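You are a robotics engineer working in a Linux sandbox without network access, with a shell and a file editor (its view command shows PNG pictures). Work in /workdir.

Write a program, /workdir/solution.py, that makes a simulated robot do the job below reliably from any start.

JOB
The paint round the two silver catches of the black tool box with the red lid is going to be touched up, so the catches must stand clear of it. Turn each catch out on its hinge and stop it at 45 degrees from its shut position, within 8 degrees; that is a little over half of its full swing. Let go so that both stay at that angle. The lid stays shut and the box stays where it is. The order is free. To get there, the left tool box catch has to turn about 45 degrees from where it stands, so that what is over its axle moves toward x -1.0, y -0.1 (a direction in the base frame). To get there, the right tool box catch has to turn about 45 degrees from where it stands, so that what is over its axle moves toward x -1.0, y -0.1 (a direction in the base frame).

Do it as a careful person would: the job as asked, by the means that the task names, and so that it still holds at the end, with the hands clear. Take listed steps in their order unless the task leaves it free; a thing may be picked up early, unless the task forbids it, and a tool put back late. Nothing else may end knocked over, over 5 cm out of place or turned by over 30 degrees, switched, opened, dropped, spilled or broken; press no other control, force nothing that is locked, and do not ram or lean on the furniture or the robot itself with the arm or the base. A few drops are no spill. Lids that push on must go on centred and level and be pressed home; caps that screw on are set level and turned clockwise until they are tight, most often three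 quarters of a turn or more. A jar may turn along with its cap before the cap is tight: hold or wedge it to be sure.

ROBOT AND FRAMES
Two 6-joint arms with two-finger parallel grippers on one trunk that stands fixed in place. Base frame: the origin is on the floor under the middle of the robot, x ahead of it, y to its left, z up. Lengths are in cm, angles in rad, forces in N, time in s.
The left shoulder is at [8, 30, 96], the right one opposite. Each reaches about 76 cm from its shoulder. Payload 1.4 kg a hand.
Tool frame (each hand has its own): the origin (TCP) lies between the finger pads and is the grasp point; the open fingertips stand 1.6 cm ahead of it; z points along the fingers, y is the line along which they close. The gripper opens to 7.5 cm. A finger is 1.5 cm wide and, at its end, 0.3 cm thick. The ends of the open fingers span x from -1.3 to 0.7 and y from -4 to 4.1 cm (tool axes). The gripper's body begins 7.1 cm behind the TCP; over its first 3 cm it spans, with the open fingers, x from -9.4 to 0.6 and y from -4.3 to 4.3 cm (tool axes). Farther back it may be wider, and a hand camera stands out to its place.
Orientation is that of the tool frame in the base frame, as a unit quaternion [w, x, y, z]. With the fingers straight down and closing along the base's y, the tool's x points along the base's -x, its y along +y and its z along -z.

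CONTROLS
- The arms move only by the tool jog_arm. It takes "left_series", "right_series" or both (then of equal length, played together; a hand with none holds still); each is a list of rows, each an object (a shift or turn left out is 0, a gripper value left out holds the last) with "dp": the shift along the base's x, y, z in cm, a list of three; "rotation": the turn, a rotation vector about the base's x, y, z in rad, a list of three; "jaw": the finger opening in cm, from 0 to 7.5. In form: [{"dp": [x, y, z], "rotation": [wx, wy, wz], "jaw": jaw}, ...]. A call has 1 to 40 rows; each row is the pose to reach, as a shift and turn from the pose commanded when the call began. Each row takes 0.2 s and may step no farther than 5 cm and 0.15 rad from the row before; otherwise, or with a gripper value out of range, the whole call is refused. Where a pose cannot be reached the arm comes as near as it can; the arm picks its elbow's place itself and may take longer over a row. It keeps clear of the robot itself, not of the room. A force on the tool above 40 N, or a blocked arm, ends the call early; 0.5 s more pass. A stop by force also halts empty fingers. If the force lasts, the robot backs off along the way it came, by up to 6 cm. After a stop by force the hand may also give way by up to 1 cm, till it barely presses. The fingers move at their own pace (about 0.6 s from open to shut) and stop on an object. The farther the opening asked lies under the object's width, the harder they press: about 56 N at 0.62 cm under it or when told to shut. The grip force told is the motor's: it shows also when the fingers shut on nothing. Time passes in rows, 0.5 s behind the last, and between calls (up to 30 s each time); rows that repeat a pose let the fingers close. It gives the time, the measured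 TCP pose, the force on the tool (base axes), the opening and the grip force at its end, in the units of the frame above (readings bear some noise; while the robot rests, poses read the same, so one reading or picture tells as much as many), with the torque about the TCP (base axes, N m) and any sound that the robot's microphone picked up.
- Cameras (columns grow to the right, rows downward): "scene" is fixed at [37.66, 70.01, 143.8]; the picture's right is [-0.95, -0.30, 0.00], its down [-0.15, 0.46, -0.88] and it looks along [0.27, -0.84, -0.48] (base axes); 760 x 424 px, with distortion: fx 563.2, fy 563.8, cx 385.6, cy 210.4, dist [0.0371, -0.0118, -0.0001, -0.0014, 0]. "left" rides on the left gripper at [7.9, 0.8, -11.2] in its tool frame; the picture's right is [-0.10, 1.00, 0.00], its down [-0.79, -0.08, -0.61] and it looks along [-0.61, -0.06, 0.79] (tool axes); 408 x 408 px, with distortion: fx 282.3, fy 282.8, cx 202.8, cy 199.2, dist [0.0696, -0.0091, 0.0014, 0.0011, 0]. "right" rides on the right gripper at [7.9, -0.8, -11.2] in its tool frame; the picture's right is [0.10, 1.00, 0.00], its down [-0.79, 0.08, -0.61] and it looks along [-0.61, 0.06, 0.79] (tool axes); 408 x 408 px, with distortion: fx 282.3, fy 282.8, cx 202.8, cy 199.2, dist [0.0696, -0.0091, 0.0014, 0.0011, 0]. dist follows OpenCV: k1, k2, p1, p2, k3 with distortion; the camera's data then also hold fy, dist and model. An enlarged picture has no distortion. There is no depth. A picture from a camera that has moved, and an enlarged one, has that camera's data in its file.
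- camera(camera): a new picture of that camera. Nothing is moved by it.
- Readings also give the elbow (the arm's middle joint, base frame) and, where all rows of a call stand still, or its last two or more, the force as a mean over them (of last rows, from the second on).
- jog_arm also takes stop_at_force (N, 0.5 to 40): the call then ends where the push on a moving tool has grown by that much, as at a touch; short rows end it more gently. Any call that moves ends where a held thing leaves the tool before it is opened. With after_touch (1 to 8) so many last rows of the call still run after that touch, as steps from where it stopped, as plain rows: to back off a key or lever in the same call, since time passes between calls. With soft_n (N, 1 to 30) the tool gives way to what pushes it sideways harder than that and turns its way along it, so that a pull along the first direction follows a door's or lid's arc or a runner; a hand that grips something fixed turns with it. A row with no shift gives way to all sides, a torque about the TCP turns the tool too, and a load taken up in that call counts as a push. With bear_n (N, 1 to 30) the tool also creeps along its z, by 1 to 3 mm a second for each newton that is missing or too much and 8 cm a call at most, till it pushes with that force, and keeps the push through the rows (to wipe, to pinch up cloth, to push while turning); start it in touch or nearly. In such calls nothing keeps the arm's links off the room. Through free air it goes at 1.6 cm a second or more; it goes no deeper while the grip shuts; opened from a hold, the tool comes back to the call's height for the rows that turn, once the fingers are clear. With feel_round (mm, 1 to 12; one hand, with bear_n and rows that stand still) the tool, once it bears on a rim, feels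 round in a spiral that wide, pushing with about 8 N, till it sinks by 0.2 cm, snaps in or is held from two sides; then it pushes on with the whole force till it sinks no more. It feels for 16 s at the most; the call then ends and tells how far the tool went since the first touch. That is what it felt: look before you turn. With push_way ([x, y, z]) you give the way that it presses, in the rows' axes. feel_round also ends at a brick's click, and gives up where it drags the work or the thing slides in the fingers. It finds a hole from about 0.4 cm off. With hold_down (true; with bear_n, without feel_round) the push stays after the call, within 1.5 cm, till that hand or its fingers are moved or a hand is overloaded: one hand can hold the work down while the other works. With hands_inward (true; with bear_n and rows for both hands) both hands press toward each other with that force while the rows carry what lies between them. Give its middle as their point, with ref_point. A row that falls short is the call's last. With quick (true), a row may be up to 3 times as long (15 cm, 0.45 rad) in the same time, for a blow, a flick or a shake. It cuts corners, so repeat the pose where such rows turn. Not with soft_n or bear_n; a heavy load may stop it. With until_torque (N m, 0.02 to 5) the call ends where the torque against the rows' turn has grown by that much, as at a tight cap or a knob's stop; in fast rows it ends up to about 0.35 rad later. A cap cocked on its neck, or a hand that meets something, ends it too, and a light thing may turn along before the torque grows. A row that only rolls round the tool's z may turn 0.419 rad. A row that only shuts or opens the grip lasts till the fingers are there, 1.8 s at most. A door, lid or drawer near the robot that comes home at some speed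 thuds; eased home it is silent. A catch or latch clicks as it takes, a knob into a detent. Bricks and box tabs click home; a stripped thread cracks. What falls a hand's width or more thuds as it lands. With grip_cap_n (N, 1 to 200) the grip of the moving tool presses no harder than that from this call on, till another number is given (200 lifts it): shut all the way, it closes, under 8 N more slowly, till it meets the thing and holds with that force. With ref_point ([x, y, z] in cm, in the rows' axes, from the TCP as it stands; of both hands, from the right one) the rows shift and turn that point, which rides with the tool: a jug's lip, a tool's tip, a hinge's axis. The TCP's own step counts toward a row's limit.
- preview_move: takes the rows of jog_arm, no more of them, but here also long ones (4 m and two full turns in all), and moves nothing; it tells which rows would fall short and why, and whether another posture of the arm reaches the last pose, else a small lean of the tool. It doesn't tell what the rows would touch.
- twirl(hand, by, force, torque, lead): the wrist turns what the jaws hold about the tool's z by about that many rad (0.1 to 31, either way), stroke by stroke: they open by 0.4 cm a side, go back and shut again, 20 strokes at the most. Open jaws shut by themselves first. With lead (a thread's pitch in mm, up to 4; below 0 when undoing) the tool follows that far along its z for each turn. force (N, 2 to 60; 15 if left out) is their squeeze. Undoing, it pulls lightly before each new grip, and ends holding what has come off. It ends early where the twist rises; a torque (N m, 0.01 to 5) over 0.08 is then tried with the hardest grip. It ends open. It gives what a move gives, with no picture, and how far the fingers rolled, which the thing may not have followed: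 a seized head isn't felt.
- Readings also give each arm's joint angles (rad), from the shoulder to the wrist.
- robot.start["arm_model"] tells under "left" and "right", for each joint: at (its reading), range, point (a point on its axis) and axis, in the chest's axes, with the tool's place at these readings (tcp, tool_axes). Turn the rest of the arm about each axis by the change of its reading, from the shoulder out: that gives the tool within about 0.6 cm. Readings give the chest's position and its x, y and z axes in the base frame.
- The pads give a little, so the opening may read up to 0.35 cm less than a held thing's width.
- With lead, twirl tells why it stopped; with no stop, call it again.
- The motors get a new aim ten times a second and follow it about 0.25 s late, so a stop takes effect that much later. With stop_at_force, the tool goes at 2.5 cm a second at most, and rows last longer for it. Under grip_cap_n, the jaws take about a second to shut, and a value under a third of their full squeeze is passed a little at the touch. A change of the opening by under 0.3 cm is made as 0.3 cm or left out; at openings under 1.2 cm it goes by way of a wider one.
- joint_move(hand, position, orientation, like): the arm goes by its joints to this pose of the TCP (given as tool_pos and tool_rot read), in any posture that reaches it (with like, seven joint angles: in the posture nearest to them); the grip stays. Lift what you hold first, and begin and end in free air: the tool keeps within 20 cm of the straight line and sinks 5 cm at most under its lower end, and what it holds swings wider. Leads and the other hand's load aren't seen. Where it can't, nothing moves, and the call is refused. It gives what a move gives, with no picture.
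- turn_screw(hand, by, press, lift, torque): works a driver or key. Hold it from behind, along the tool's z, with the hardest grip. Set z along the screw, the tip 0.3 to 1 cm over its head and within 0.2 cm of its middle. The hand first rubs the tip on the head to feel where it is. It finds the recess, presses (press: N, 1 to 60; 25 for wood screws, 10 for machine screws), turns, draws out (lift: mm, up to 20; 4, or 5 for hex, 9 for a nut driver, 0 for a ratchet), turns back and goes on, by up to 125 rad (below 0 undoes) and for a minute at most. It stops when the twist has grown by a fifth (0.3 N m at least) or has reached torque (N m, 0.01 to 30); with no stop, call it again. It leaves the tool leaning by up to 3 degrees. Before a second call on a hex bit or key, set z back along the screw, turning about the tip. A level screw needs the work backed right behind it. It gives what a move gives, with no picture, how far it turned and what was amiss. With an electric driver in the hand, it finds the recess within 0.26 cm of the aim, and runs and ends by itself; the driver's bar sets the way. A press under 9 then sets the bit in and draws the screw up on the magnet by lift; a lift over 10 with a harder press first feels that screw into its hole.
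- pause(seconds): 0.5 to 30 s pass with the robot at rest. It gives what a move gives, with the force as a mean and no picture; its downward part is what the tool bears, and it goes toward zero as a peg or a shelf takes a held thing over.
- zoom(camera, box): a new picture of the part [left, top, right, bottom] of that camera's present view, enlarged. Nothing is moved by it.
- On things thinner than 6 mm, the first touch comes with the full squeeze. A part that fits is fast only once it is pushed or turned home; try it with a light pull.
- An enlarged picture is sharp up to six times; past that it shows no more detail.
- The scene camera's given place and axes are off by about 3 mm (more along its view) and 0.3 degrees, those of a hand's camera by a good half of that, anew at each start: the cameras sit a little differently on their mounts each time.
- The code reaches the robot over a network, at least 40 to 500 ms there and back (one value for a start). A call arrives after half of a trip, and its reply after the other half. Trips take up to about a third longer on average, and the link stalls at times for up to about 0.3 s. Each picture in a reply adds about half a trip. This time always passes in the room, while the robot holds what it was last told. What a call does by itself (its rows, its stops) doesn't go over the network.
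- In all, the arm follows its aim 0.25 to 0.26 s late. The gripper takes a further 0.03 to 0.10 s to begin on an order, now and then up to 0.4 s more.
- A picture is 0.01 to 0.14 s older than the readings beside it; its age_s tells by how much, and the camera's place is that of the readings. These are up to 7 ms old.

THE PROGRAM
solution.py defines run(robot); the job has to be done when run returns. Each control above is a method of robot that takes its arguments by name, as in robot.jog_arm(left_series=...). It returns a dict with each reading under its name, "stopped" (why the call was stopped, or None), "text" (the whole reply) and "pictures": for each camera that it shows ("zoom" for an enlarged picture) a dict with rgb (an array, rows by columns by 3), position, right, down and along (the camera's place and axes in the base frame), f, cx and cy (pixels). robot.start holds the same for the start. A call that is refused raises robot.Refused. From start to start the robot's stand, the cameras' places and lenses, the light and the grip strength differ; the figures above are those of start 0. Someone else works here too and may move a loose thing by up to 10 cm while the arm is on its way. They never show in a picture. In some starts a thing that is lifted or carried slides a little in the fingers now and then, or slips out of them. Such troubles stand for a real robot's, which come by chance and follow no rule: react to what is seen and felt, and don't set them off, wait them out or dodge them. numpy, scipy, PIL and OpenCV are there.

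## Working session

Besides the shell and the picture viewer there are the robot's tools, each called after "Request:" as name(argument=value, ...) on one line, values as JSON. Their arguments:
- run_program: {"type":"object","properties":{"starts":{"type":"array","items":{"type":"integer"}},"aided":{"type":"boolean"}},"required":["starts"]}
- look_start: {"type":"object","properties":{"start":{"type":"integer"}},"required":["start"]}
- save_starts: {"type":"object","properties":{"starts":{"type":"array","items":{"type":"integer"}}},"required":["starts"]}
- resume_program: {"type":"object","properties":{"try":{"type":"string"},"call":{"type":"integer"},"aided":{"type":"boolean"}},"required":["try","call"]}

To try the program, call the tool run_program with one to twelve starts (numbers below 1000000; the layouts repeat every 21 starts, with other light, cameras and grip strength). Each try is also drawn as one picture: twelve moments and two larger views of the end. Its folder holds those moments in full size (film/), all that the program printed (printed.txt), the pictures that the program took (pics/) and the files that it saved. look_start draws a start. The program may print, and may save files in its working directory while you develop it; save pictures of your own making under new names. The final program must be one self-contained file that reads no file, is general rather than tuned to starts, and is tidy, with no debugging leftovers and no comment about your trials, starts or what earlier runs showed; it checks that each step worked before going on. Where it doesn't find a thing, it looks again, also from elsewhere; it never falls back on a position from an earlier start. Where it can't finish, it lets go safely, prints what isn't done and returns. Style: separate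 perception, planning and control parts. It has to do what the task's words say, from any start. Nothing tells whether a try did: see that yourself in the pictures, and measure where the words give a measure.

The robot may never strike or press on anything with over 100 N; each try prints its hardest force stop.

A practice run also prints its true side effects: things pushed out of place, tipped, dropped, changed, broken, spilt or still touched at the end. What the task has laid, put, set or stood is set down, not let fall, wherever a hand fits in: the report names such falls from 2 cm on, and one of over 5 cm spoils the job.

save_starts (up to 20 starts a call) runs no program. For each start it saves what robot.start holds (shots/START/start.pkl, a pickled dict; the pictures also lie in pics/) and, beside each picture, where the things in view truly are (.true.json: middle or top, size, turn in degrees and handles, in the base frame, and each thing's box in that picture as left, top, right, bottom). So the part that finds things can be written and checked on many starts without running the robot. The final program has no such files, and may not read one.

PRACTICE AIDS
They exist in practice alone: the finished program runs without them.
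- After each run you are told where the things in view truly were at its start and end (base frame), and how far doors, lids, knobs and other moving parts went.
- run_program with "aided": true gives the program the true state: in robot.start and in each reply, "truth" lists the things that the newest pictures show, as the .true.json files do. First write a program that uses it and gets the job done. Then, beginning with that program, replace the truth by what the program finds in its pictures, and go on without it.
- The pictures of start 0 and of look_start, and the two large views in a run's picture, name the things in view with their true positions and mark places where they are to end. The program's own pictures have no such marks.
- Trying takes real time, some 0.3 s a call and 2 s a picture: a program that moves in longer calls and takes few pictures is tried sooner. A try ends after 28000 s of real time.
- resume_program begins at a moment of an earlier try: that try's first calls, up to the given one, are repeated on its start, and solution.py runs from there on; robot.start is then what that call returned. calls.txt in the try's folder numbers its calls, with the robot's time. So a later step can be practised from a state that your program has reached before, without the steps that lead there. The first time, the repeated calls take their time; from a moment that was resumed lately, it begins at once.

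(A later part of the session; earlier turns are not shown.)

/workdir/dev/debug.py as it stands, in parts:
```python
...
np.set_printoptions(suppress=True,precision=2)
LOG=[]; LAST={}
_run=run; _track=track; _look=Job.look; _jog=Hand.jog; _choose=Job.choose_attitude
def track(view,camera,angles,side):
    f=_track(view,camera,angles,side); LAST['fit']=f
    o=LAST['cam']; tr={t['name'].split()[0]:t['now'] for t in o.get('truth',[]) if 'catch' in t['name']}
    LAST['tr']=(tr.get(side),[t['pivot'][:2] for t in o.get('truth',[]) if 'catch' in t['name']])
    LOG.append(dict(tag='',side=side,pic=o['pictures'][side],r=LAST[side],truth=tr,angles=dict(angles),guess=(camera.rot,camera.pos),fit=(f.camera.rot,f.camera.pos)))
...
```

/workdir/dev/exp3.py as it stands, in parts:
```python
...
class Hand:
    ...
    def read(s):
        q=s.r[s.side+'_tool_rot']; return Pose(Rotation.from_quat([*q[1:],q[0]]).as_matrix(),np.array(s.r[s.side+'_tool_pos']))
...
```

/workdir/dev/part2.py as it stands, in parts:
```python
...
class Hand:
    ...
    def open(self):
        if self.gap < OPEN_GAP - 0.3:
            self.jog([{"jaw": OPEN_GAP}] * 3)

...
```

Request:
run_program(starts=[3,21,24,27,30,42,45,48], aided=true)

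```text
start 3: the program ran to its end; ended at 124 s after 65 calls; force stops 0; side effects: none; picture: runs/011_start3/film.png
truly, at the start (base frame, cm): left tool box catch middle [75.9, 18.2, 92.2], turned to 0.0 degrees (shut 0.0, open 80.0); right tool box catch middle [77.4, -3.8, 92.2], turned to 0.0 degrees (shut 0.0, open 80.0)
truly, at the end (base frame, cm): left tool box catch middle [73.8, 18.1, 91.0], turned to 44.8 degrees (shut 0.0, open 80.0); right tool box catch middle [75.3, -3.8, 91.0], turned to 44.9 degrees (shut 0.0, open 80.0)
truly, parts that move: left tool box catch turns from 0 (shut) to 80 (open) degrees: 0 at the start, 0 to 44.8 on the way, 44.8 at the end; right tool box catch turns from 0 (shut) to 80 (open) degrees: 0 at the start, 0 to 44.9 on the way, 44.9 at the end; tool box lid turns from 0 (shut) to 105 (open) degrees: -0 at the start, -0 to -0 on the way, -0 at the end
] F [-3.2, -0.8, 1.1] gap 7.5 0.0 q4 0.593 
   LOOK right [ -1.74 -11.05   5.67] off [-2.1  -0.3   0.68] [-0.05 -3.78  0.64] ang -1.0 TRUE 0.0 [[76.3, 18.3], [77.8, -3.7]] 0.99 0.93 spare 0.80
jog right [] [78.21, -3.53, 93.36] F [-5.1, -2.0, 1.5] gap 4.0 4.0 q4 0.578 
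   LOOK right [ -1.73 -11.2    5.54] off [-2.16 -0.34  0.72] [-0.21 -3.2   0.76] ang -0.6 TRUE 0.0 [[76.3, 18.3], [77.8, -3.7]] 0.99 0.88 spare 0.73
jog right [-1.16 -0.08 -0.26] [77.12, -3.64, 93.13] F [2.1, 0.8, -0.8] gap 4.0 4.1 q4 0.777 
   LOOK right [ -2.51 -11.21   5.35] off [-1.84 -0.33  0.72] [-0.23 -3.21  0.72] ang 7.5 TRUE 8.9 [[76.3, 18.3], [77.8, -3.7]] 0.99 0.90 spare 1.85
jog right [-1.11 -0.08 -0.4 ] [76.17, -3.6, 92.82] F [8.3, 3.1, 0.2] gap 4.0 5.0 q4 0.89 
   LOOK right [ -3.53 -11.2    4.96] off [-1.93 -0.39  0.64] [-0.55 -2.44  1.15] ang 21.2 TRUE 17.7 [[76.3, 18.3], [77.8, -3.7]] 0.93 0.92 spare 2.70
jog right [-0.99 -0.07 -0.66] [75.27, -3.63, 92.39] F [8.1, 2.7, -0.3] gap 4.02 5.6 q4 0.986 
   LOOK right [ -4.31 -11.22   4.57] off [-1.76 -0.43  0.71] [-0.46 -2.83  0.97] ang 29.3 TRUE 28.1 [[76.3, 18.3], [77.8, -3.7]] 0.97 0.96 spare 3.54
jog right [-0.89 -0.06 -0.79] [74.32, -3.69, 91.79] F [9.3, 3.6, 0.2] gap 4.02 5.5 q4 1.072 
   LOOK right [ -5.19 -11.22   4.04] off [-1.7  -0.46  0.74] [-0.38 -3.    0.86] ang 39.7 TRUE 39.9 [[76.3, 18.3], [77.8, -3.7]] 0.99 0.92 spare 4.40
jog right [-0.34 -0.02 -0.39] [73.98, -3.7, 91.52] F [6.6, 2.9, 0.3] gap 4.02 6.0 q4 1.1 
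   LOOK right [ -5.54 -11.22   3.76] off [-1.74 -0.45  0.76] [-0.4  -2.94  0.88] ang 44.4 TRUE 44.8 [[76.3, 18.3], [77.8, -3.7]] 1.00 0.94 spare 4.69
jog right [] [73.9, -3.91, 90.94] F [2.8, 1.0, -0.7] gap 7.5 0.0 q4 1.11 
jog right [-4.34 -0.3   1.  ] [69.59, -4.37, 90.06] F [5.2, 1.3, -3.8] gap 7.5 0.0 q4 1.424 
jog right [-6.05  0.18  1.75] [63.45, -4.34, 91.73] F [1.4, -0.6, -2.1] gap 7.5 0.1 q4 1.428 
   LOOK right [-15.56 -10.73   3.22] off [-1.25 -0.03  0.04] [ 0.6  -4.83  1.34] ang 46.1 TRUE 44.9 [[76.3, 18.3], [77.8, -3.7]] 0.99 0.86 spare 8.83
jog right [5.57 0.11 0.28] [68.6, -3.9, 93.29] F [-5.7, -2.9, 1.2] gap 7.5 0.0 q4 1.297 
   LOOK right [-10.8  -10.51   5.27] off [-1.65  0.09  0.52] [ 0.28 -3.89  1.54] ang 44.8 TRUE 44.9 [[76.3, 18.3], [77.8, -3.7]] 0.98 0.86 spare 7.03
jog right [-29.21 -26.08  -4.95] [39.85, -30.07, 88.67] F [-1.9, 0.1, 1.2] gap 7.5 0.0 q4 1.628 
SURVEY [77.01  7.47 88.51] yaw 3.9
Done: the left catch stands at 44.7 degrees.
Done: the right catch stands at 45.4 degrees.

start 21: the program ran to its end; ended at 106 s after 62 calls; force stops 0; side effects: none; picture: runs/011_start21/film.png
truly, at the start (base frame, cm): left tool box catch middle [75.9, 18.2, 92.2], turned to 0.0 degrees (shut 0.0, open 80.0); right tool box catch middle [77.4, -3.8, 92.2], turned to 0.0 degrees (shut 0.0, open 80.0)
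truly, at the end (base frame, cm): left tool box catch middle [73.8, 18.0, 91.0], turned to 44.0 degrees (shut 0.0, open 80.0); right tool box catch middle [75.3, -3.9, 91.0], turned to 45.2 degrees (shut 0.0, open 80.0)
truly, parts that move: left tool box catch turns from 0 (shut) to 80 (open) degrees: 0 at the start, 0 to 44 on the way, 44 at the end; right tool box catch turns from 0 (shut) to 80 (open) degrees: 0 at the start, 0 to 45.2 on the way, 45.2 at the end; tool box lid turns from 0 (shut) to 105 (open) degrees: -0 at the start, -0 to -0 on the way, -0 at the end
7.0, -3.1, 1.1] gap 7.5 0.0 q4 0.997 
   LOOK right [ -3.46 -10.85   5.67] off [-0.09  0.23  1.1 ] [-0.63 -1.12 -1.67] ang -0.6 TRUE 0.0 [[76.3, 18.2], [77.8, -3.7]] 1.00 0.97 spare 3.65
jog right [ 2.04 -0.   -0.14] [77.07, -4.48, 93.83] F [-8.3, -3.9, 1.4] gap 7.5 0.0 q4 0.777 
   LOOK right [ -1.47 -11.03   5.55] off [-0.1   0.23  1.08] [-0.71 -1.   -1.53] ang -0.7 TRUE 0.0 [[76.3, 18.2], [77.8, -3.7]] 0.99 0.88 spare 1.85
jog right [] [77.14, -4.39, 93.74] F [-6.0, -2.7, 2.1] gap 3.98 6.1 q4 0.77 
   LOOK right [ -1.37 -10.9    5.49] off [-0.06  0.28  1.1 ] [-0.65 -0.91 -1.61] ang -0.5 TRUE 0.1 [[76.3, 18.2], [77.8, -3.8]] 0.97 0.97 spare 1.80
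jog right [-1.16 -0.08 -0.26] [76.17, -4.35, 93.53] F [7.2, 3.8, -0.5] gap 4.0 6.6 q4 0.892 
   LOOK right [ -2.33 -10.92   5.26] off [-0.01  0.19  1.08] [-0.65 -0.88 -1.55] ang 11.7 TRUE 10.7 [[76.3, 18.2], [77.8, -3.8]] 0.99 0.98 spare 2.72
jog right [-1.08 -0.08 -0.49] [75.14, -4.4, 93.07] F [7.0, 3.2, 0.0] gap 4.0 7.2 q4 0.998 
   LOOK right [ -3.42 -10.91   4.8 ] off [-0.09  0.17  1.07] [-0.8  -0.62 -1.33] ang 25.0 TRUE 22.5 [[76.3, 18.2], [77.8, -3.8]] 1.00 0.81 spare 3.66
jog right [-0.94 -0.07 -0.72] [74.22, -4.44, 92.42] F [6.1, 3.7, -0.4] gap 4.0 6.1 q4 1.08 
   LOOK right [ -4.36 -10.91   4.18] off [-0.12  0.11  1.1 ] [-0.83 -0.47 -1.29] ang 35.3 TRUE 34.0 [[76.3, 18.2], [77.8, -3.8]] 0.99 0.98 spare 4.49
jog right [-0.66 -0.05 -0.7 ] [73.48, -4.47, 91.63] F [5.7, 3.1, -0.3] gap 4.0 6.7 q4 1.14 
   LOOK right [ -5.11 -10.92   3.41] off [-0.11  0.08  1.09] [-0.91 -0.5  -1.21] ang 45.4 TRUE 45.1 [[76.3, 18.2], [77.8, -3.8]] 0.99 0.94 spare 5.14
jog right [] [73.34, -4.74, 90.79] F [4.2, 1.9, -1.2] gap 7.5 0.1 q4 1.154 
jog right [-4.66 -0.34  1.  ] [68.79, -5.27, 90.65] F [6.1, 2.0, -3.0] gap 7.5 0.0 q4 1.478 
jog right [-6.11 -0.08  1.58] [62.46, -5.59, 91.92] F [0.0, 0.5, -3.5] gap 7.5 0.0 q4 1.587 
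   LOOK right [-15.84 -11.46   3.  ] off [ 0.27 -0.09  0.41] [-1.66 -3.48 -0.64] ang 46.2 TRUE 45.2 [[76.3, 18.2], [77.8, -3.8]] 0.99 0.82 spare 11.27
jog right [5.79 0.88 0.5 ] [68.03, -4.39, 93.98] F [-4.5, -3.2, 0.2] gap 7.5 0.0 q4 1.398 
   LOOK right [-10.48 -10.35   5.44] off [-0.06  0.18  0.78] [-1.24 -2.77 -0.84] ang 46.0 TRUE 45.2 [[76.3, 18.2], [77.8, -3.8]] 0.98 0.82 spare 8.41
jog right [-28.39 -25.55  -5.51] [40.0, -29.92, 88.55] F [-2.6, 0.8, 0.6] gap 7.5 0.1 q4 1.628 
SURVEY [77.71  6.84 89.32] yaw 4.1
Done: the left catch stands at 44.6 degrees.
Done: the right catch stands at 46.1 degrees.

start 24: the program ran to its end; ended at 99 s after 63 calls; force stops 0; side effects: none; picture: runs/011_start24/film.png
truly, at the start (base frame, cm): left tool box catch middle [75.9, 18.2, 92.2], turned to 0.0 degrees (shut 0.0, open 80.0); right tool box catch middle [77.4, -3.8, 92.2], turned to 0.0 degrees (shut 0.0, open 80.0)
truly, at the end (base frame, cm): left tool box catch middle [73.8, 18.0, 91.0], turned to 45.3 degrees (shut 0.0, open 80.0); right tool box catch middle [75.4, -3.9, 91.0], turned to 44.4 degrees (shut 0.0, open 80.0)
truly, parts that move: left tool box catch turns from 0 (shut) to 80 (open) degrees: 0 at the start, 0 to 45.3 on the way, 45.3 at the end; right tool box catch turns from 0 (shut) to 80 (open) degrees: 0 at the start, 0 to 44.4 on the way, 44.4 at the end; tool box lid turns from 0 (shut) to 105 (open) degrees: -0 at the start, -0 to -0 on the way, -0 at the end
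7.2, -2.3, 1.7] gap 7.5 0.1 q4 0.661 
   LOOK right [ -1.58 -11.29   5.57] off [-1.85 -0.27  1.92] [-0.06 -3.72  0.31] ang -1.1 TRUE 0.0 [[76.3, 18.2], [77.8, -3.7]] 0.95 0.91 spare 1.14
jog right [] [77.93, -3.75, 92.94] F [-1.4, 0.2, 0.5] gap 4.0 6.8 q4 0.663 
   LOOK right [ -1.57 -11.14   5.43] off [-1.85 -0.19  1.94] [-0.26 -3.1   0.44] ang -0.5 TRUE 0.1 [[76.2, 18.2], [77.8, -3.7]] 0.99 0.83 spare 1.15
jog right [-1.16 -0.08 -0.26] [77.0, -3.78, 92.82] F [7.7, 3.4, -0.1] gap 4.0 5.5 q4 0.806 
   LOOK right [ -2.32 -11.14   5.36] off [-1.66 -0.21  1.96] [-0.27 -3.16  0.38] ang 8.6 TRUE 8.5 [[76.2, 18.2], [77.8, -3.7]] 0.97 0.72 spare 2.05
jog right [-1.11 -0.07 -0.43] [75.78, -3.76, 92.55] F [8.2, 2.5, -0.1] gap 4.0 6.1 q4 0.948 
   LOOK right [ -3.6  -11.13   5.05] off [-1.68 -0.29  1.94] [-0.42 -2.58  0.58] ang 23.9 TRUE 21.3 [[76.2, 18.2], [77.8, -3.7]] 1.00 0.92 spare 3.20
jog right [-0.96 -0.06 -0.7 ] [74.81, -3.85, 92.07] F [0.6, -1.2, -0.2] gap 4.02 6.6 q4 1.042 
   LOOK right [ -4.51 -11.14   4.64] off [-1.65 -0.3   2.02] [-0.33 -2.83  0.45] ang 33.9 TRUE 32.9 [[76.2, 18.2], [77.8, -3.7]] 1.00 0.90 spare 4.09
jog right [-0.77 -0.05 -0.79] [74.21, -3.85, 91.65] F [6.1, 2.2, -0.3] gap 4.02 6.8 q4 1.091 
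   LOOK right [ -5.08 -11.14   4.25] off [-1.64 -0.33  2.02] [-0.37 -2.73  0.46] ang 40.6 TRUE 40.6 [[76.2, 18.2], [77.8, -3.7]] 1.00 0.94 spare 4.60
jog right [-0.29 -0.02 -0.33] [73.93, -3.84, 91.43] F [6.5, 2.3, 0.8] gap 4.02 6.7 q4 1.11 
   LOOK right [ -5.33 -11.14   4.01] off [-1.61 -0.34  2.03] [-0.34 -2.85  0.41] ang 44.3 TRUE 44.4 [[76.2, 18.2], [77.8, -3.7]] 1.00 0.94 spare 4.80
jog right [] [73.8, -4.08, 90.38] F [1.3, 0.7, -0.6] gap 7.5 0.0 q4 1.124 
jog right [-4.54 -0.3   1.  ] [69.26, -4.55, 89.64] F [5.0, 2.0, -2.2] gap 7.5 0.1 q4 1.45 
jog right [-6.01  0.11  1.86] [63.06, -4.68, 91.18] F [-5.1, -4.2, -1.1] gap 7.5 0.1 q4 1.47 
   LOOK right [-15.5  -10.81   2.91] off [-0.99  0.07  1.1 ] [ 0.51 -4.67  0.86] ang 45.4 TRUE 44.4 [[76.2, 18.2], [77.8, -3.7]] 0.99 0.82 spare 9.45
jog right [5.5  0.18 0.59] [68.34, -3.99, 93.17] F [-6.0, -2.6, 1.2] gap 7.5 0.0 q4 1.328 
   LOOK right [-10.66 -10.41   5.33] off [-1.39  0.21  1.62] [ 0.29 -4.15  0.98] ang 44.9 TRUE 44.4 [[76.2, 18.2], [77.8, -3.7]] 0.99 0.85 spare 7.45
jog right [-28.89 -25.88  -4.81] [39.94, -29.87, 88.82] F [0.5, 1.2, 1.1] gap 7.5 0.0 q4 1.625 
SURVEY [76.88  7.23 89.5 ] yaw 3.9
Done: the left catch stands at 45.3 degrees.
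Done: the right catch stands at 45.1 degrees.

start 27: the program ran to its end; ended at 104 s after 64 calls; force stops 0; side effects: none; picture: runs/011_start27/film.png
truly, at the start (base frame, cm): left tool box catch middle [75.9, 18.2, 92.2], turned to 0.0 degrees (shut 0.0, open 80.0); right tool box catch middle [77.4, -3.8, 92.2], turned to 0.0 degrees (shut 0.0, open 80.0)
truly, at the end (base frame, cm): left tool box catch middle [73.8, 18.1, 91.0], turned to 44.0 degrees (shut 0.0, open 80.0); right tool box catch middle [75.3, -3.9, 90.9], turned to 46.7 degrees (shut 0.0, open 80.0)
truly, parts that move: left tool box catch turns from 0 (shut) to 80 (open) degrees: 0 at the start, 0 to 44 on the way, 44 at the end; right tool box catch turns from 0 (shut) to 80 (open) degrees: 0 at the start, 0 to 46.7 on the way, 46.7 at the end; tool box lid turns from 0 (shut) to 105 (open) degrees: -0 at the start, -0 to -0 on the way, -0 at the end
.8, -5.7, 3.4] gap 7.5 0.1 q4 1.011 
   LOOK right [ -3.6  -11.02   5.67] off [ 0.16 -0.24  1.16] [ 1.04 -1.13 -0.47] ang -0.6 TRUE 0.0 [[76.3, 18.2], [77.8, -3.7]] 1.00 0.95 spare 3.78
jog right [ 2.16  0.18 -0.15] [76.85, -4.03, 93.88] F [-8.3, -3.2, 2.3] gap 7.5 0.0 q4 0.763 
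   LOOK right [ -1.44 -10.89   5.59] off [ 0.15 -0.23  1.13] [ 0.97 -0.93 -0.4 ] ang -0.6 TRUE 0.0 [[76.3, 18.2], [77.8, -3.7]] 0.99 0.96 spare 1.75
jog right [] [76.93, -4.03, 93.69] F [-4.2, -1.1, 1.0] gap 4.0 4.7 q4 0.752 
   LOOK right [ -1.37 -10.91   5.39] off [ 0.11 -0.21  1.1 ] [ 0.93 -0.86 -0.31] ang -0.6 TRUE 0.0 [[76.3, 18.2], [77.8, -3.7]] 1.00 0.93 spare 1.68
jog right [-1.16 -0.09 -0.26] [76.0, -4.05, 93.49] F [8.8, 4.9, -0.2] gap 4.0 4.1 q4 0.873 
   LOOK right [ -2.19 -10.91   5.23] off [ 0.23 -0.26  1.12] [ 0.97 -0.8  -0.36] ang 8.5 TRUE 9.8 [[76.3, 18.2], [77.8, -3.7]] 1.00 0.92 spare 2.56
jog right [-1.11 -0.08 -0.42] [74.92, -4.06, 93.02] F [7.2, 3.6, -1.1] gap 4.0 4.5 q4 0.988 
   LOOK right [ -3.31 -10.92   4.75] off [ 0.19 -0.34  1.12] [ 0.84 -0.7  -0.13] ang 22.8 TRUE 21.9 [[76.3, 18.2], [77.8, -3.7]] 1.00 0.87 spare 3.56
jog right [-0.97 -0.07 -0.69] [74.0, -4.03, 92.4] F [10.6, 4.7, -0.6] gap 4.01 4.8 q4 1.072 
   LOOK right [ -4.26 -10.91   4.11] off [ 0.14 -0.38  1.13] [ 0.77 -0.54 -0.06] ang 33.7 TRUE 33.4 [[76.3, 18.2], [77.8, -3.7]] 1.00 0.89 spare 4.40
jog right [-0.78 -0.06 -0.8 ] [73.15, -4.21, 91.37] F [5.0, 2.2, 0.6] gap 4.0 4.1 q4 1.14 
   LOOK right [ -5.14 -10.9    3.16] off [ 0.14 -0.3   1.19] [ 0.86 -0.59 -0.1 ] ang 45.7 TRUE 46.6 [[76.3, 18.2], [77.8, -3.7]] 1.00 0.94 spare 5.13
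jog right [] [73.13, -4.32, 91.26] F [4.9, 2.0, -2.1] gap 7.5 0.1 q4 1.141 
jog right [-4.85 -0.36  1.  ] [68.35, -5.01, 90.67] F [8.2, 3.2, -4.7] gap 7.5 0.1 q4 1.482 
jog right [-6.05 -0.07  1.59] [62.11, -5.23, 92.08] F [0.1, -1.2, -1.8] gap 7.5 0.1 q4 1.576 
   LOOK right [-15.92 -11.35   3.03] off [ 0.44 -0.51  0.38] [ 0.63 -3.31 -0.25] ang 47.8 TRUE 46.7 [[76.3, 18.2], [77.8, -3.7]] 0.99 0.81 spare 11.08
jog right [5.88 0.78 0.47] [67.65, -3.95, 93.92] F [-4.6, -2.2, 1.5] gap 7.5 0.2 q4 1.396 
   LOOK right [-10.63 -10.13   5.41] off [ 0.09 -0.21  0.89] [ 0.79 -2.1   0.09] ang 46.8 TRUE 46.7 [[76.3, 18.2], [77.8, -3.7]] 0.99 0.88 spare 8.37
jog right [-28.01 -26.05  -5.57] [39.99, -30.14, 88.59] F [-2.6, 0.0, 0.3] gap 7.5 0.1 q4 1.627 
SURVEY [77.59  6.75 89.45] yaw 4.2
Done: the left catch stands at 43.6 degrees.
Done: the right catch stands at 47.3 degrees.

start 30: the program ran to its end; ended at 108 s after 69 calls; force stops 0; side effects: none; picture: runs/011_start30/film.png
truly, at the start (base frame, cm): left tool box catch middle [75.9, 18.2, 92.2], turned to 0.0 degrees (shut 0.0, open 80.0); right tool box catch middle [77.4, -3.8, 92.2], turned to 0.0 degrees (shut 0.0, open 80.0)
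truly, at the end (base frame, cm): left tool box catch middle [73.8, 18.1, 91.0], turned to 44.4 degrees (shut 0.0, open 80.0); right tool box catch middle [75.3, -3.9, 91.0], turned to 44.7 degrees (shut 0.0, open 80.0)
truly, parts that move: left tool box catch turns from 0 (shut) to 80 (open) degrees: 0 at the start, 0 to 44.4 on the way, 44.4 at the end; right tool box catch turns from 0 (shut) to 80 (open) degrees: 0 at the start, 0 to 44.7 on the way, 44.7 at the end; tool box lid turns from 0 (shut) to 105 (open) degrees: -0 at the start, -0 to -0 on the way, -0 at the end
6, -1.7, 0.9] gap 7.5 0.1 q4 0.649 
   LOOK right [ -1.42 -11.15   5.5 ] off [-2.59  0.59  1.69] [ 3.45 -2.48  0.33] ang -1.0 TRUE 0.0 [[76.3, 18.2], [77.8, -3.7]] 1.00 0.86 spare 1.08
jog right [] [77.71, -3.81, 93.43] F [-5.7, -2.5, 2.6] gap 3.99 5.2 q4 0.644 
   LOOK right [ -1.39 -11.17   5.52] off [-2.58  0.58  1.71] [ 3.44 -1.95  0.3 ] ang -0.7 TRUE 0.0 [[76.3, 18.2], [77.8, -3.7]] 0.99 0.83 spare 1.05
jog right [-1.16 -0.08 -0.26] [76.8, -3.83, 93.24] F [7.9, 2.5, -0.3] gap 4.0 5.2 q4 0.792 
   LOOK right [ -2.05 -11.17   5.4 ] off [-2.32  0.55  1.76] [ 3.6  -1.97  0.09] ang 5.4 TRUE 8.2 [[76.3, 18.2], [77.8, -3.7]] 0.87 0.92 spare 1.95
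jog right [-1.13 -0.08 -0.36] [75.71, -3.84, 92.84] F [7.9, 3.6, -0.1] gap 4.0 5.6 q4 0.922 
   LOOK right [ -3.41 -11.16   4.84] off [-2.58  0.45  1.61] [ 2.99 -0.86  0.91] ang 25.4 TRUE 19.7 [[76.3, 18.2], [77.8, -3.7]] 0.94 0.92 spare 2.97
jog right [-0.94 -0.06 -0.73] [74.83, -3.89, 92.36] F [7.9, 3.4, 0.0] gap 4.0 5.7 q4 1.011 
   LOOK right [ -4.18 -11.16   4.46] off [-2.5   0.48  1.67] [ 3.06 -1.22  0.79] ang 33.8 TRUE 30.3 [[76.3, 18.2], [77.8, -3.7]] 1.00 0.92 spare 3.79
jog right [-0.77 -0.05 -0.79] [74.1, -3.94, 91.83] F [6.8, 3.8, -0.2] gap 4.02 5.7 q4 1.075 
   LOOK right [ -4.86 -11.17   4.  ] off [-2.42  0.46  1.77] [ 3.22 -1.18  0.66] ang 41.0 TRUE 40.4 [[76.3, 18.2], [77.8, -3.7]] 0.97 0.94 spare 4.43
jog right [-0.26 -0.02 -0.3 ] [73.81, -3.93, 91.59] F [8.8, 4.5, 0.4] gap 4.02 6.0 q4 1.096 
   LOOK right [ -5.13 -11.17   3.74] off [-2.4   0.44  1.76] [ 3.21 -1.25  0.66] ang 45.2 TRUE 44.6 [[76.3, 18.2], [77.8, -3.7]] 1.00 0.92 spare 4.66
jog right [] [73.65, -4.27, 90.56] F [2.9, 1.3, -1.7] gap 7.5 0.0 q4 1.108 
jog right [-4.58 -0.3   1.  ] [69.09, -4.71, 90.31] F [5.4, 3.3, -2.2] gap 7.5 0.0 q4 1.442 
jog right [-6.03  0.2   1.5 ] [62.81, -4.59, 91.58] F [0.0, -0.6, -1.2] gap 7.5 0.0 q4 1.494 
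   LOOK right [-15.74 -10.84   3.  ] off [-2.    0.72  1.04] [ 3.58 -3.53 -0.49] ang 44.3 TRUE 44.7 [[76.3, 18.2], [77.8, -3.7]] 0.99 0.82 spare 9.82
jog right [5.74 0.22 0.5 ] [68.31, -3.94, 93.54] F [-5.5, -4.1, 1.2] gap 7.5 0.1 q4 1.332 
   LOOK right [-10.49 -10.34   5.24] off [-2.3   0.91  1.3 ] [ 3.73 -3.68  0.  ] ang 45.6 TRUE 44.7 [[76.3, 18.2], [77.8, -3.7]] 0.95 0.84 spare 7.51
jog right [-29.03 -26.11  -5.02] [39.77, -30.12, 88.62] F [-1.5, 0.3, 0.4] gap 7.5 0.0 q4 1.635 
SURVEY [75.9   7.98 89.62] yaw 3.8
Done: the left catch stands at 44.6 degrees.
Done: the right catch stands at 44.9 degrees.

start 42: the program ran to its end; ended at 108 s after 64 calls; force stops 0; side effects: none; picture: runs/011_start42/film.png
truly, at the start (base frame, cm): left tool box catch middle [75.9, 18.2, 92.2], turned to 0.0 degrees (shut 0.0, open 80.0); right tool box catch middle [77.4, -3.8, 92.2], turned to 0.0 degrees (shut 0.0, open 80.0)
truly, at the end (base frame, cm): left tool box catch middle [73.8, 18.1, 90.9], turned to 46.3 degrees (shut 0.0, open 80.0); right tool box catch middle [75.3, -3.9, 90.9], turned to 46.0 degrees (shut 0.0, open 80.0)
truly, parts that move: left tool box catch turns from 0 (shut) to 80 (open) degrees: 0 at the start, 0 to 46.3 on the way, 46.3 at the end; right tool box catch turns from 0 (shut) to 80 (open) degrees: 0 at the start, 0 to 46 on the way, 46 at the end; tool box lid turns from 0 (shut) to 105 (open) degrees: -0 at the start, -0 to -0 on the way, -0 at the end
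.3, 1.3] gap 7.49 0.0 q4 0.763 
   LOOK right [ -1.52 -10.91   5.56] off [-1.03  0.78  1.18] [-0.23 -0.85 -1.5 ] ang -0.6 TRUE 0.0 [[76.3, 18.2], [77.8, -3.7]] 0.99 0.97 spare 1.75
jog right [] [77.18, -4.3, 93.94] F [-0.6, 0.4, 1.0] gap 3.99 5.2 q4 0.747 
   LOOK right [ -1.34 -11.11   5.5 ] off [-1.    0.74  1.17] [-0.23 -0.87 -1.62] ang -0.6 TRUE -0.0 [[76.3, 18.2], [77.8, -3.7]] 1.00 0.96 spare 1.65
jog right [-1.16 -0.08 -0.26] [76.15, -4.17, 93.71] F [8.3, 4.3, 0.6] gap 3.99 4.8 q4 0.874 
   LOOK right [ -2.25 -11.13   5.29] off [-0.9   0.55  1.2 ] [-0.19 -0.86 -1.65] ang 9.8 TRUE 10.3 [[76.3, 18.2], [77.8, -3.7]] 0.99 0.78 spare 2.57
jog right [-1.1  -0.08 -0.45] [75.0, -4.17, 93.32] F [7.5, 3.4, 0.3] gap 3.99 5.4 q4 0.995 
   LOOK right [ -3.45 -11.11   4.89] off [-0.94  0.47  1.19] [-0.33 -0.55 -1.43] ang 24.7 TRUE 23.6 [[76.3, 18.2], [77.8, -3.7]] 0.97 0.82 spare 3.63
jog right [-0.95 -0.07 -0.72] [74.13, -4.26, 92.77] F [6.5, 2.6, -0.2] gap 3.99 5.4 q4 1.077 
   LOOK right [ -4.37 -11.11   4.37] off [-0.98  0.51  1.19] [-0.34 -0.61 -1.34] ang 36.0 TRUE 35.6 [[76.3, 18.2], [77.8, -3.7]] 0.99 0.98 spare 4.45
jog right [-0.61 -0.04 -0.65] [73.55, -4.29, 92.25] F [6.2, 2.5, 0.8] gap 3.99 5.0 q4 1.122 
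   LOOK right [ -4.93 -11.11   3.88] off [-0.95  0.49  1.26] [-0.26 -0.64 -1.39] ang 43.5 TRUE 44.3 [[76.3, 18.2], [77.8, -3.7]] 1.00 0.96 spare 4.93
jog right [-0.1  -0.01 -0.12] [73.51, -4.32, 92.18] F [9.5, 4.0, 0.3] gap 3.99 5.6 q4 1.127 
   LOOK right [ -5.05 -11.11   3.76] off [-0.99  0.53  1.24] [-0.35 -0.6  -1.3 ] ang 45.4 TRUE 46.0 [[76.3, 18.2], [77.8, -3.7]] 0.99 0.96 spare 4.99
jog right [] [73.39, -4.46, 91.56] F [2.5, 1.2, -0.6] gap 7.49 0.0 q4 1.138 
jog right [-4.75 -0.34  1.  ] [68.64, -4.98, 90.79] F [5.5, 2.2, -3.0] gap 7.49 0.1 q4 1.475 
jog right [-6.    0.    1.53] [62.36, -5.22, 92.28] F [1.3, 0.6, -4.8] gap 7.49 0.1 q4 1.573 
   LOOK right [-15.97 -11.38   3.16] off [-0.72  0.38  0.5 ] [-0.99 -3.69 -0.87] ang 47.3 TRUE 46.0 [[76.3, 18.2], [77.8, -3.7]] 0.99 0.81 spare 11.04
jog right [5.92 0.8  0.34] [67.99, -4.1, 93.97] F [-6.3, -3.0, 1.1] gap 7.49 0.1 q4 1.379 
   LOOK right [-10.56 -10.37   5.32] off [-1.04  0.63  0.97] [-0.73 -2.55 -0.78] ang 46.4 TRUE 46.0 [[76.3, 18.2], [77.8, -3.7]] 0.94 0.86 spare 8.14
jog right [-28.34 -26.01  -5.45] [40.2, -30.0, 88.57] F [-1.5, 0.1, 0.6] gap 7.49 0.1 q4 1.628 
SURVEY [76.86  7.68 89.56] yaw 4.1
Done: the left catch stands at 45.7 degrees.
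Done: the right catch stands at 46.9 degrees.

start 45: the program ran to its end; ended at 105 s after 65 calls; force stops 0; side effects: none; picture: runs/011_start45/film.png
truly, at the start (base frame, cm): left tool box catch middle [75.9, 18.2, 92.2], turned to 0.0 degrees (shut 0.0, open 80.0); right tool box catch middle [77.4, -3.8, 92.2], turned to 0.0 degrees (shut 0.0, open 80.0)
truly, at the end (base frame, cm): left tool box catch middle [73.8, 18.0, 91.0], turned to 44.3 degrees (shut 0.0, open 80.0); right tool box catch middle [75.4, -3.9, 91.0], turned to 44.1 degrees (shut 0.0, open 80.0)
truly, parts that move: left tool box catch turns from 0 (shut) to 80 (open) degrees: 0 at the start, 0 to 44.3 on the way, 44.3 at the end; right tool box catch turns from 0 (shut) to 80 (open) degrees: 0 at the start, 0 to 44.1 on the way, 44.1 at the end; tool box lid turns from 0 (shut) to 105 (open) degrees: -0 at the start, -0 to -0 on the way, -0 at the end
1.6, 1.5] gap 7.49 0.1 q4 0.628 
   LOOK right [ -1.58 -11.21   5.44] off [-1.78 -0.37  2.52] [-0.16 -3.94  0.52] ang -1.1 TRUE 0.0 [[76.3, 18.2], [77.8, -3.8]] 0.88 0.91 spare 0.97
jog right [] [78.1, -3.7, 93.09] F [-2.9, -0.3, 2.0] gap 3.98 6.5 q4 0.623 
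   LOOK right [ -1.51 -11.18   5.5 ] off [-1.76 -0.3   2.58] [-0.37 -3.42  0.5 ] ang -0.7 TRUE 0.0 [[76.3, 18.2], [77.8, -3.8]] 1.00 0.88 spare 0.94
jog right [-1.16 -0.08 -0.26] [77.16, -3.73, 92.9] F [8.4, 3.0, -0.1] gap 3.98 7.0 q4 0.782 
   LOOK right [ -2.26 -11.18   5.32] off [-1.56 -0.36  2.56] [-0.47 -3.39  0.57] ang 8.2 TRUE 8.1 [[76.3, 18.2], [77.8, -3.8]] 0.97 0.75 spare 1.88
jog right [-1.11 -0.08 -0.42] [76.06, -3.75, 92.65] F [9.0, 2.7, 0.5] gap 4.02 8.1 q4 0.911 
   LOOK right [ -3.44 -11.19   4.99] off [-1.66 -0.45  2.49] [-0.8  -2.53  1.01] ang 22.5 TRUE 19.0 [[76.2, 18.2], [77.8, -3.8]] 0.95 0.92 spare 2.88
jog right [-0.97 -0.07 -0.68] [75.17, -3.78, 92.32] F [8.5, 2.2, 0.1] gap 4.02 8.1 q4 1.004 
   LOOK right [ -4.24 -11.2    4.7 ] off [-1.57 -0.48  2.58] [-0.7  -2.79  0.86] ang 31.1 TRUE 29.1 [[76.2, 18.2], [77.8, -3.8]] 0.97 0.96 spare 3.72
jog right [-0.86 -0.06 -0.82] [74.29, -3.81, 91.77] F [7.6, 3.4, 0.4] gap 4.02 8.1 q4 1.079 
   LOOK right [ -5.04 -11.2    4.19] off [-1.5  -0.5   2.61] [-0.59 -2.99  0.68] ang 40.6 TRUE 40.1 [[76.2, 18.2], [77.8, -3.8]] 0.99 0.90 spare 4.47
jog right [-0.29 -0.02 -0.33] [74.04, -3.86, 91.49] F [7.3, 2.3, -0.3] gap 4.02 8.6 q4 1.101 
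   LOOK right [ -5.31 -11.21   3.97] off [-1.5  -0.49  2.63] [-0.62 -3.02  0.74] ang 44.0 TRUE 44.1 [[76.2, 18.2], [77.8, -3.8]] 0.98 0.96 spare 4.71
jog right [] [73.92, -4.06, 90.42] F [3.7, 1.1, -2.8] gap 7.49 0.0 q4 1.114 
jog right [-4.55 -0.31  1.  ] [69.32, -4.64, 89.65] F [5.0, 1.9, -3.0] gap 7.49 0.0 q4 1.449 
jog right [-5.97  0.25  1.92] [63.26, -4.48, 91.54] F [1.9, 0.2, -1.7] gap 7.49 0.1 q4 1.454 
   LOOK right [-15.49 -10.69   3.08] off [-0.89 -0.03  1.7 ] [ 0.5  -4.92  1.09] ang 45.5 TRUE 44.1 [[76.2, 18.2], [77.8, -3.8]] 0.99 0.84 spare 9.22
jog right [5.49 0.07 0.42] [68.48, -4.09, 93.35] F [-8.8, -3.7, 1.5] gap 7.49 0.1 q4 1.311 
   LOOK right [-10.67 -10.6    5.44] off [-1.31  0.02  2.25] [ 0.17 -4.22  1.33] ang 44.5 TRUE 44.1 [[76.2, 18.2], [77.8, -3.8]] 0.98 0.88 spare 7.22
jog right [-29.06 -25.8   -4.96] [39.67, -29.93, 88.3] F [-2.9, 0.6, 0.0] gap 7.49 0.0 q4 1.63 
SURVEY [77.08  7.16 90.2 ] yaw 3.9
Done: the left catch stands at 44.5 degrees.
Done: the right catch stands at 45.0 degrees.

start 48: the program ran to its end; ended at 108 s after 64 calls; force stops 0; side effects: none; picture: runs/011_start48/film.png
truly, at the start (base frame, cm): left tool box catch middle [75.9, 18.2, 92.2], turned to 0.0 degrees (shut 0.0, open 80.0); right tool box catch middle [77.4, -3.8, 92.2], turned to 0.0 degrees (shut 0.0, open 80.0)
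truly, at the end (base frame, cm): left tool box catch middle [73.8, 18.1, 91.0], turned to 44.1 degrees (shut 0.0, open 80.0); right tool box catch middle [75.3, -3.9, 91.0], turned to 44.6 degrees (shut 0.0, open 80.0)
truly, parts that move: left tool box catch turns from 0 (shut) to 80 (open) degrees: 0 at the start, 0 to 44.1 on the way, 44.1 at the end; right tool box catch turns from 0 (shut) to 80 (open) degrees: 0 at the start, 0 to 44.6 on the way, 44.6 at the end; tool box lid turns from 0 (shut) to 105 (open) degrees: -0 at the start, -0 to -0 on the way, -0 at the end
.1, -3.4, 1.8] gap 7.5 0.1 q4 0.752 
   LOOK right [ -1.44 -10.99   5.5 ] off [-0.43  0.03  0.58] [ 1.13 -1.09 -0.99] ang -0.6 TRUE 0.0 [[76.3, 18.2], [77.8, -3.7]] 1.00 0.96 spare 1.68
jog right [] [77.07, -4.0, 93.88] F [-8.2, -3.0, 1.8] gap 4.0 4.3 q4 0.738 
   LOOK right [ -1.34 -11.01   5.33] off [-0.43  0.02  0.6 ] [ 1.14 -1.01 -0.98] ang -0.6 TRUE -0.0 [[76.3, 18.2], [77.8, -3.7]] 0.99 0.91 spare 1.59
jog right [-1.16 -0.08 -0.26] [76.09, -4.0, 93.74] F [9.4, 4.6, 0.1] gap 3.99 5.1 q4 0.869 
   LOOK right [ -2.27 -11.02   5.15] off [-0.36 -0.04  0.58] [ 1.09 -0.96 -0.9 ] ang 12.2 TRUE 10.5 [[76.3, 18.2], [77.8, -3.7]] 0.99 0.98 spare 2.53
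jog right [-1.08 -0.07 -0.5 ] [75.06, -4.01, 93.42] F [6.8, 3.5, -0.1] gap 3.99 4.5 q4 0.981 
   LOOK right [ -3.28 -11.01   4.88] off [-0.34 -0.1   0.61] [ 1.06 -0.91 -0.82] ang 24.7 TRUE 22.3 [[76.3, 18.2], [77.8, -3.7]] 1.00 0.91 spare 3.50
jog right [-0.95 -0.07 -0.72] [74.16, -4.01, 92.94] F [7.8, 3.1, 0.3] gap 4.0 5.0 q4 1.061 
   LOOK right [ -4.26 -11.01   4.41] off [-0.42 -0.17  0.61] [ 0.94 -0.49 -0.64] ang 35.2 TRUE 33.5 [[76.3, 18.2], [77.8, -3.7]] 1.00 0.90 spare 4.28
jog right [-0.67 -0.05 -0.71] [73.5, -4.06, 92.42] F [7.1, 3.0, -0.4] gap 4.0 5.0 q4 1.115 
   LOOK right [ -4.93 -11.01   3.91] off [-0.42 -0.17  0.66] [ 0.91 -0.49 -0.6 ] ang 43.3 TRUE 42.9 [[76.3, 18.2], [77.8, -3.7]] 0.99 0.96 spare 4.85
jog right [-0.11 -0.01 -0.13] [73.4, -4.05, 92.3] F [6.8, 3.3, 1.1] gap 4.0 4.5 q4 1.122 
   LOOK right [ -5.02 -11.01   3.81] off [-0.44 -0.18  0.66] [ 0.9  -0.48 -0.6 ] ang 44.6 TRUE 44.4 [[76.3, 18.2], [77.8, -3.7]] 1.00 0.94 spare 4.93
jog right [] [73.25, -4.32, 91.39] F [2.4, 1.3, -1.1] gap 7.5 0.1 q4 1.14 
jog right [-4.75 -0.33  1.  ] [68.58, -4.97, 90.71] F [5.1, 1.7, -3.5] gap 7.5 0.0 q4 1.471 
jog right [-6.08  0.16  1.85] [62.26, -4.94, 92.39] F [-2.4, -1.9, -1.7] gap 7.5 0.0 q4 1.557 
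   LOOK right [-16.04 -11.17   3.21] off [-0.26 -0.22 -0.01] [ 0.55 -3.22 -0.84] ang 45.3 TRUE 44.6 [[76.3, 18.2], [77.8, -3.7]] 0.99 0.84 spare 10.78
jog right [6.01 0.58 0.29] [67.98, -4.05, 94.14] F [-6.0, -2.9, 0.6] gap 7.5 0.1 q4 1.377 
   LOOK right [-10.51 -10.39   5.32] off [-0.51  0.05  0.36] [ 0.77 -2.51 -0.67] ang 45.2 TRUE 44.6 [[76.3, 18.2], [77.8, -3.7]] 0.98 0.84 spare 8.11
jog right [-28.35 -25.91  -5.78] [40.16, -29.91, 88.54] F [-0.7, 0.8, 1.4] gap 7.5 0.0 q4 1.628 
SURVEY [77.23  7.12 89.23] yaw 4.0
Done: the left catch stands at 44.0 degrees.
Done: the right catch stands at 45.3 degrees.
```

```bash
cd /workdir && grep -c 'catch:' runs/011_start*/printed.txt; python3 - <<'E'
p='/workdir/dev/debug.py'; s=open(p).read()
s=s.replace("print(","dbg(")
s=s.replace("LOG=[]; LAST={}","LOG=[]; LAST={}\n_print=print\ndef dbg(*a):\n    with open('debug.txt','a') as f: _print(*a,file=f)\ndef print(*a):\n    dbg(*a); _print(*a)")
open(p,'w').write(s)
E
cat dev/part1.py dev/part2.py dev/debug.py > solution.py; python3 -c "import solution"
```

```text
runs/011_start21/printed.txt:0
runs/011_start24/printed.txt:0
runs/011_start27/printed.txt:0
runs/011_start3/printed.txt:0
runs/011_start30/printed.txt:0
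runs/011_start42/printed.txt:0
runs/011_start45/printed.txt:0
runs/011_start48/printed.txt:0
```

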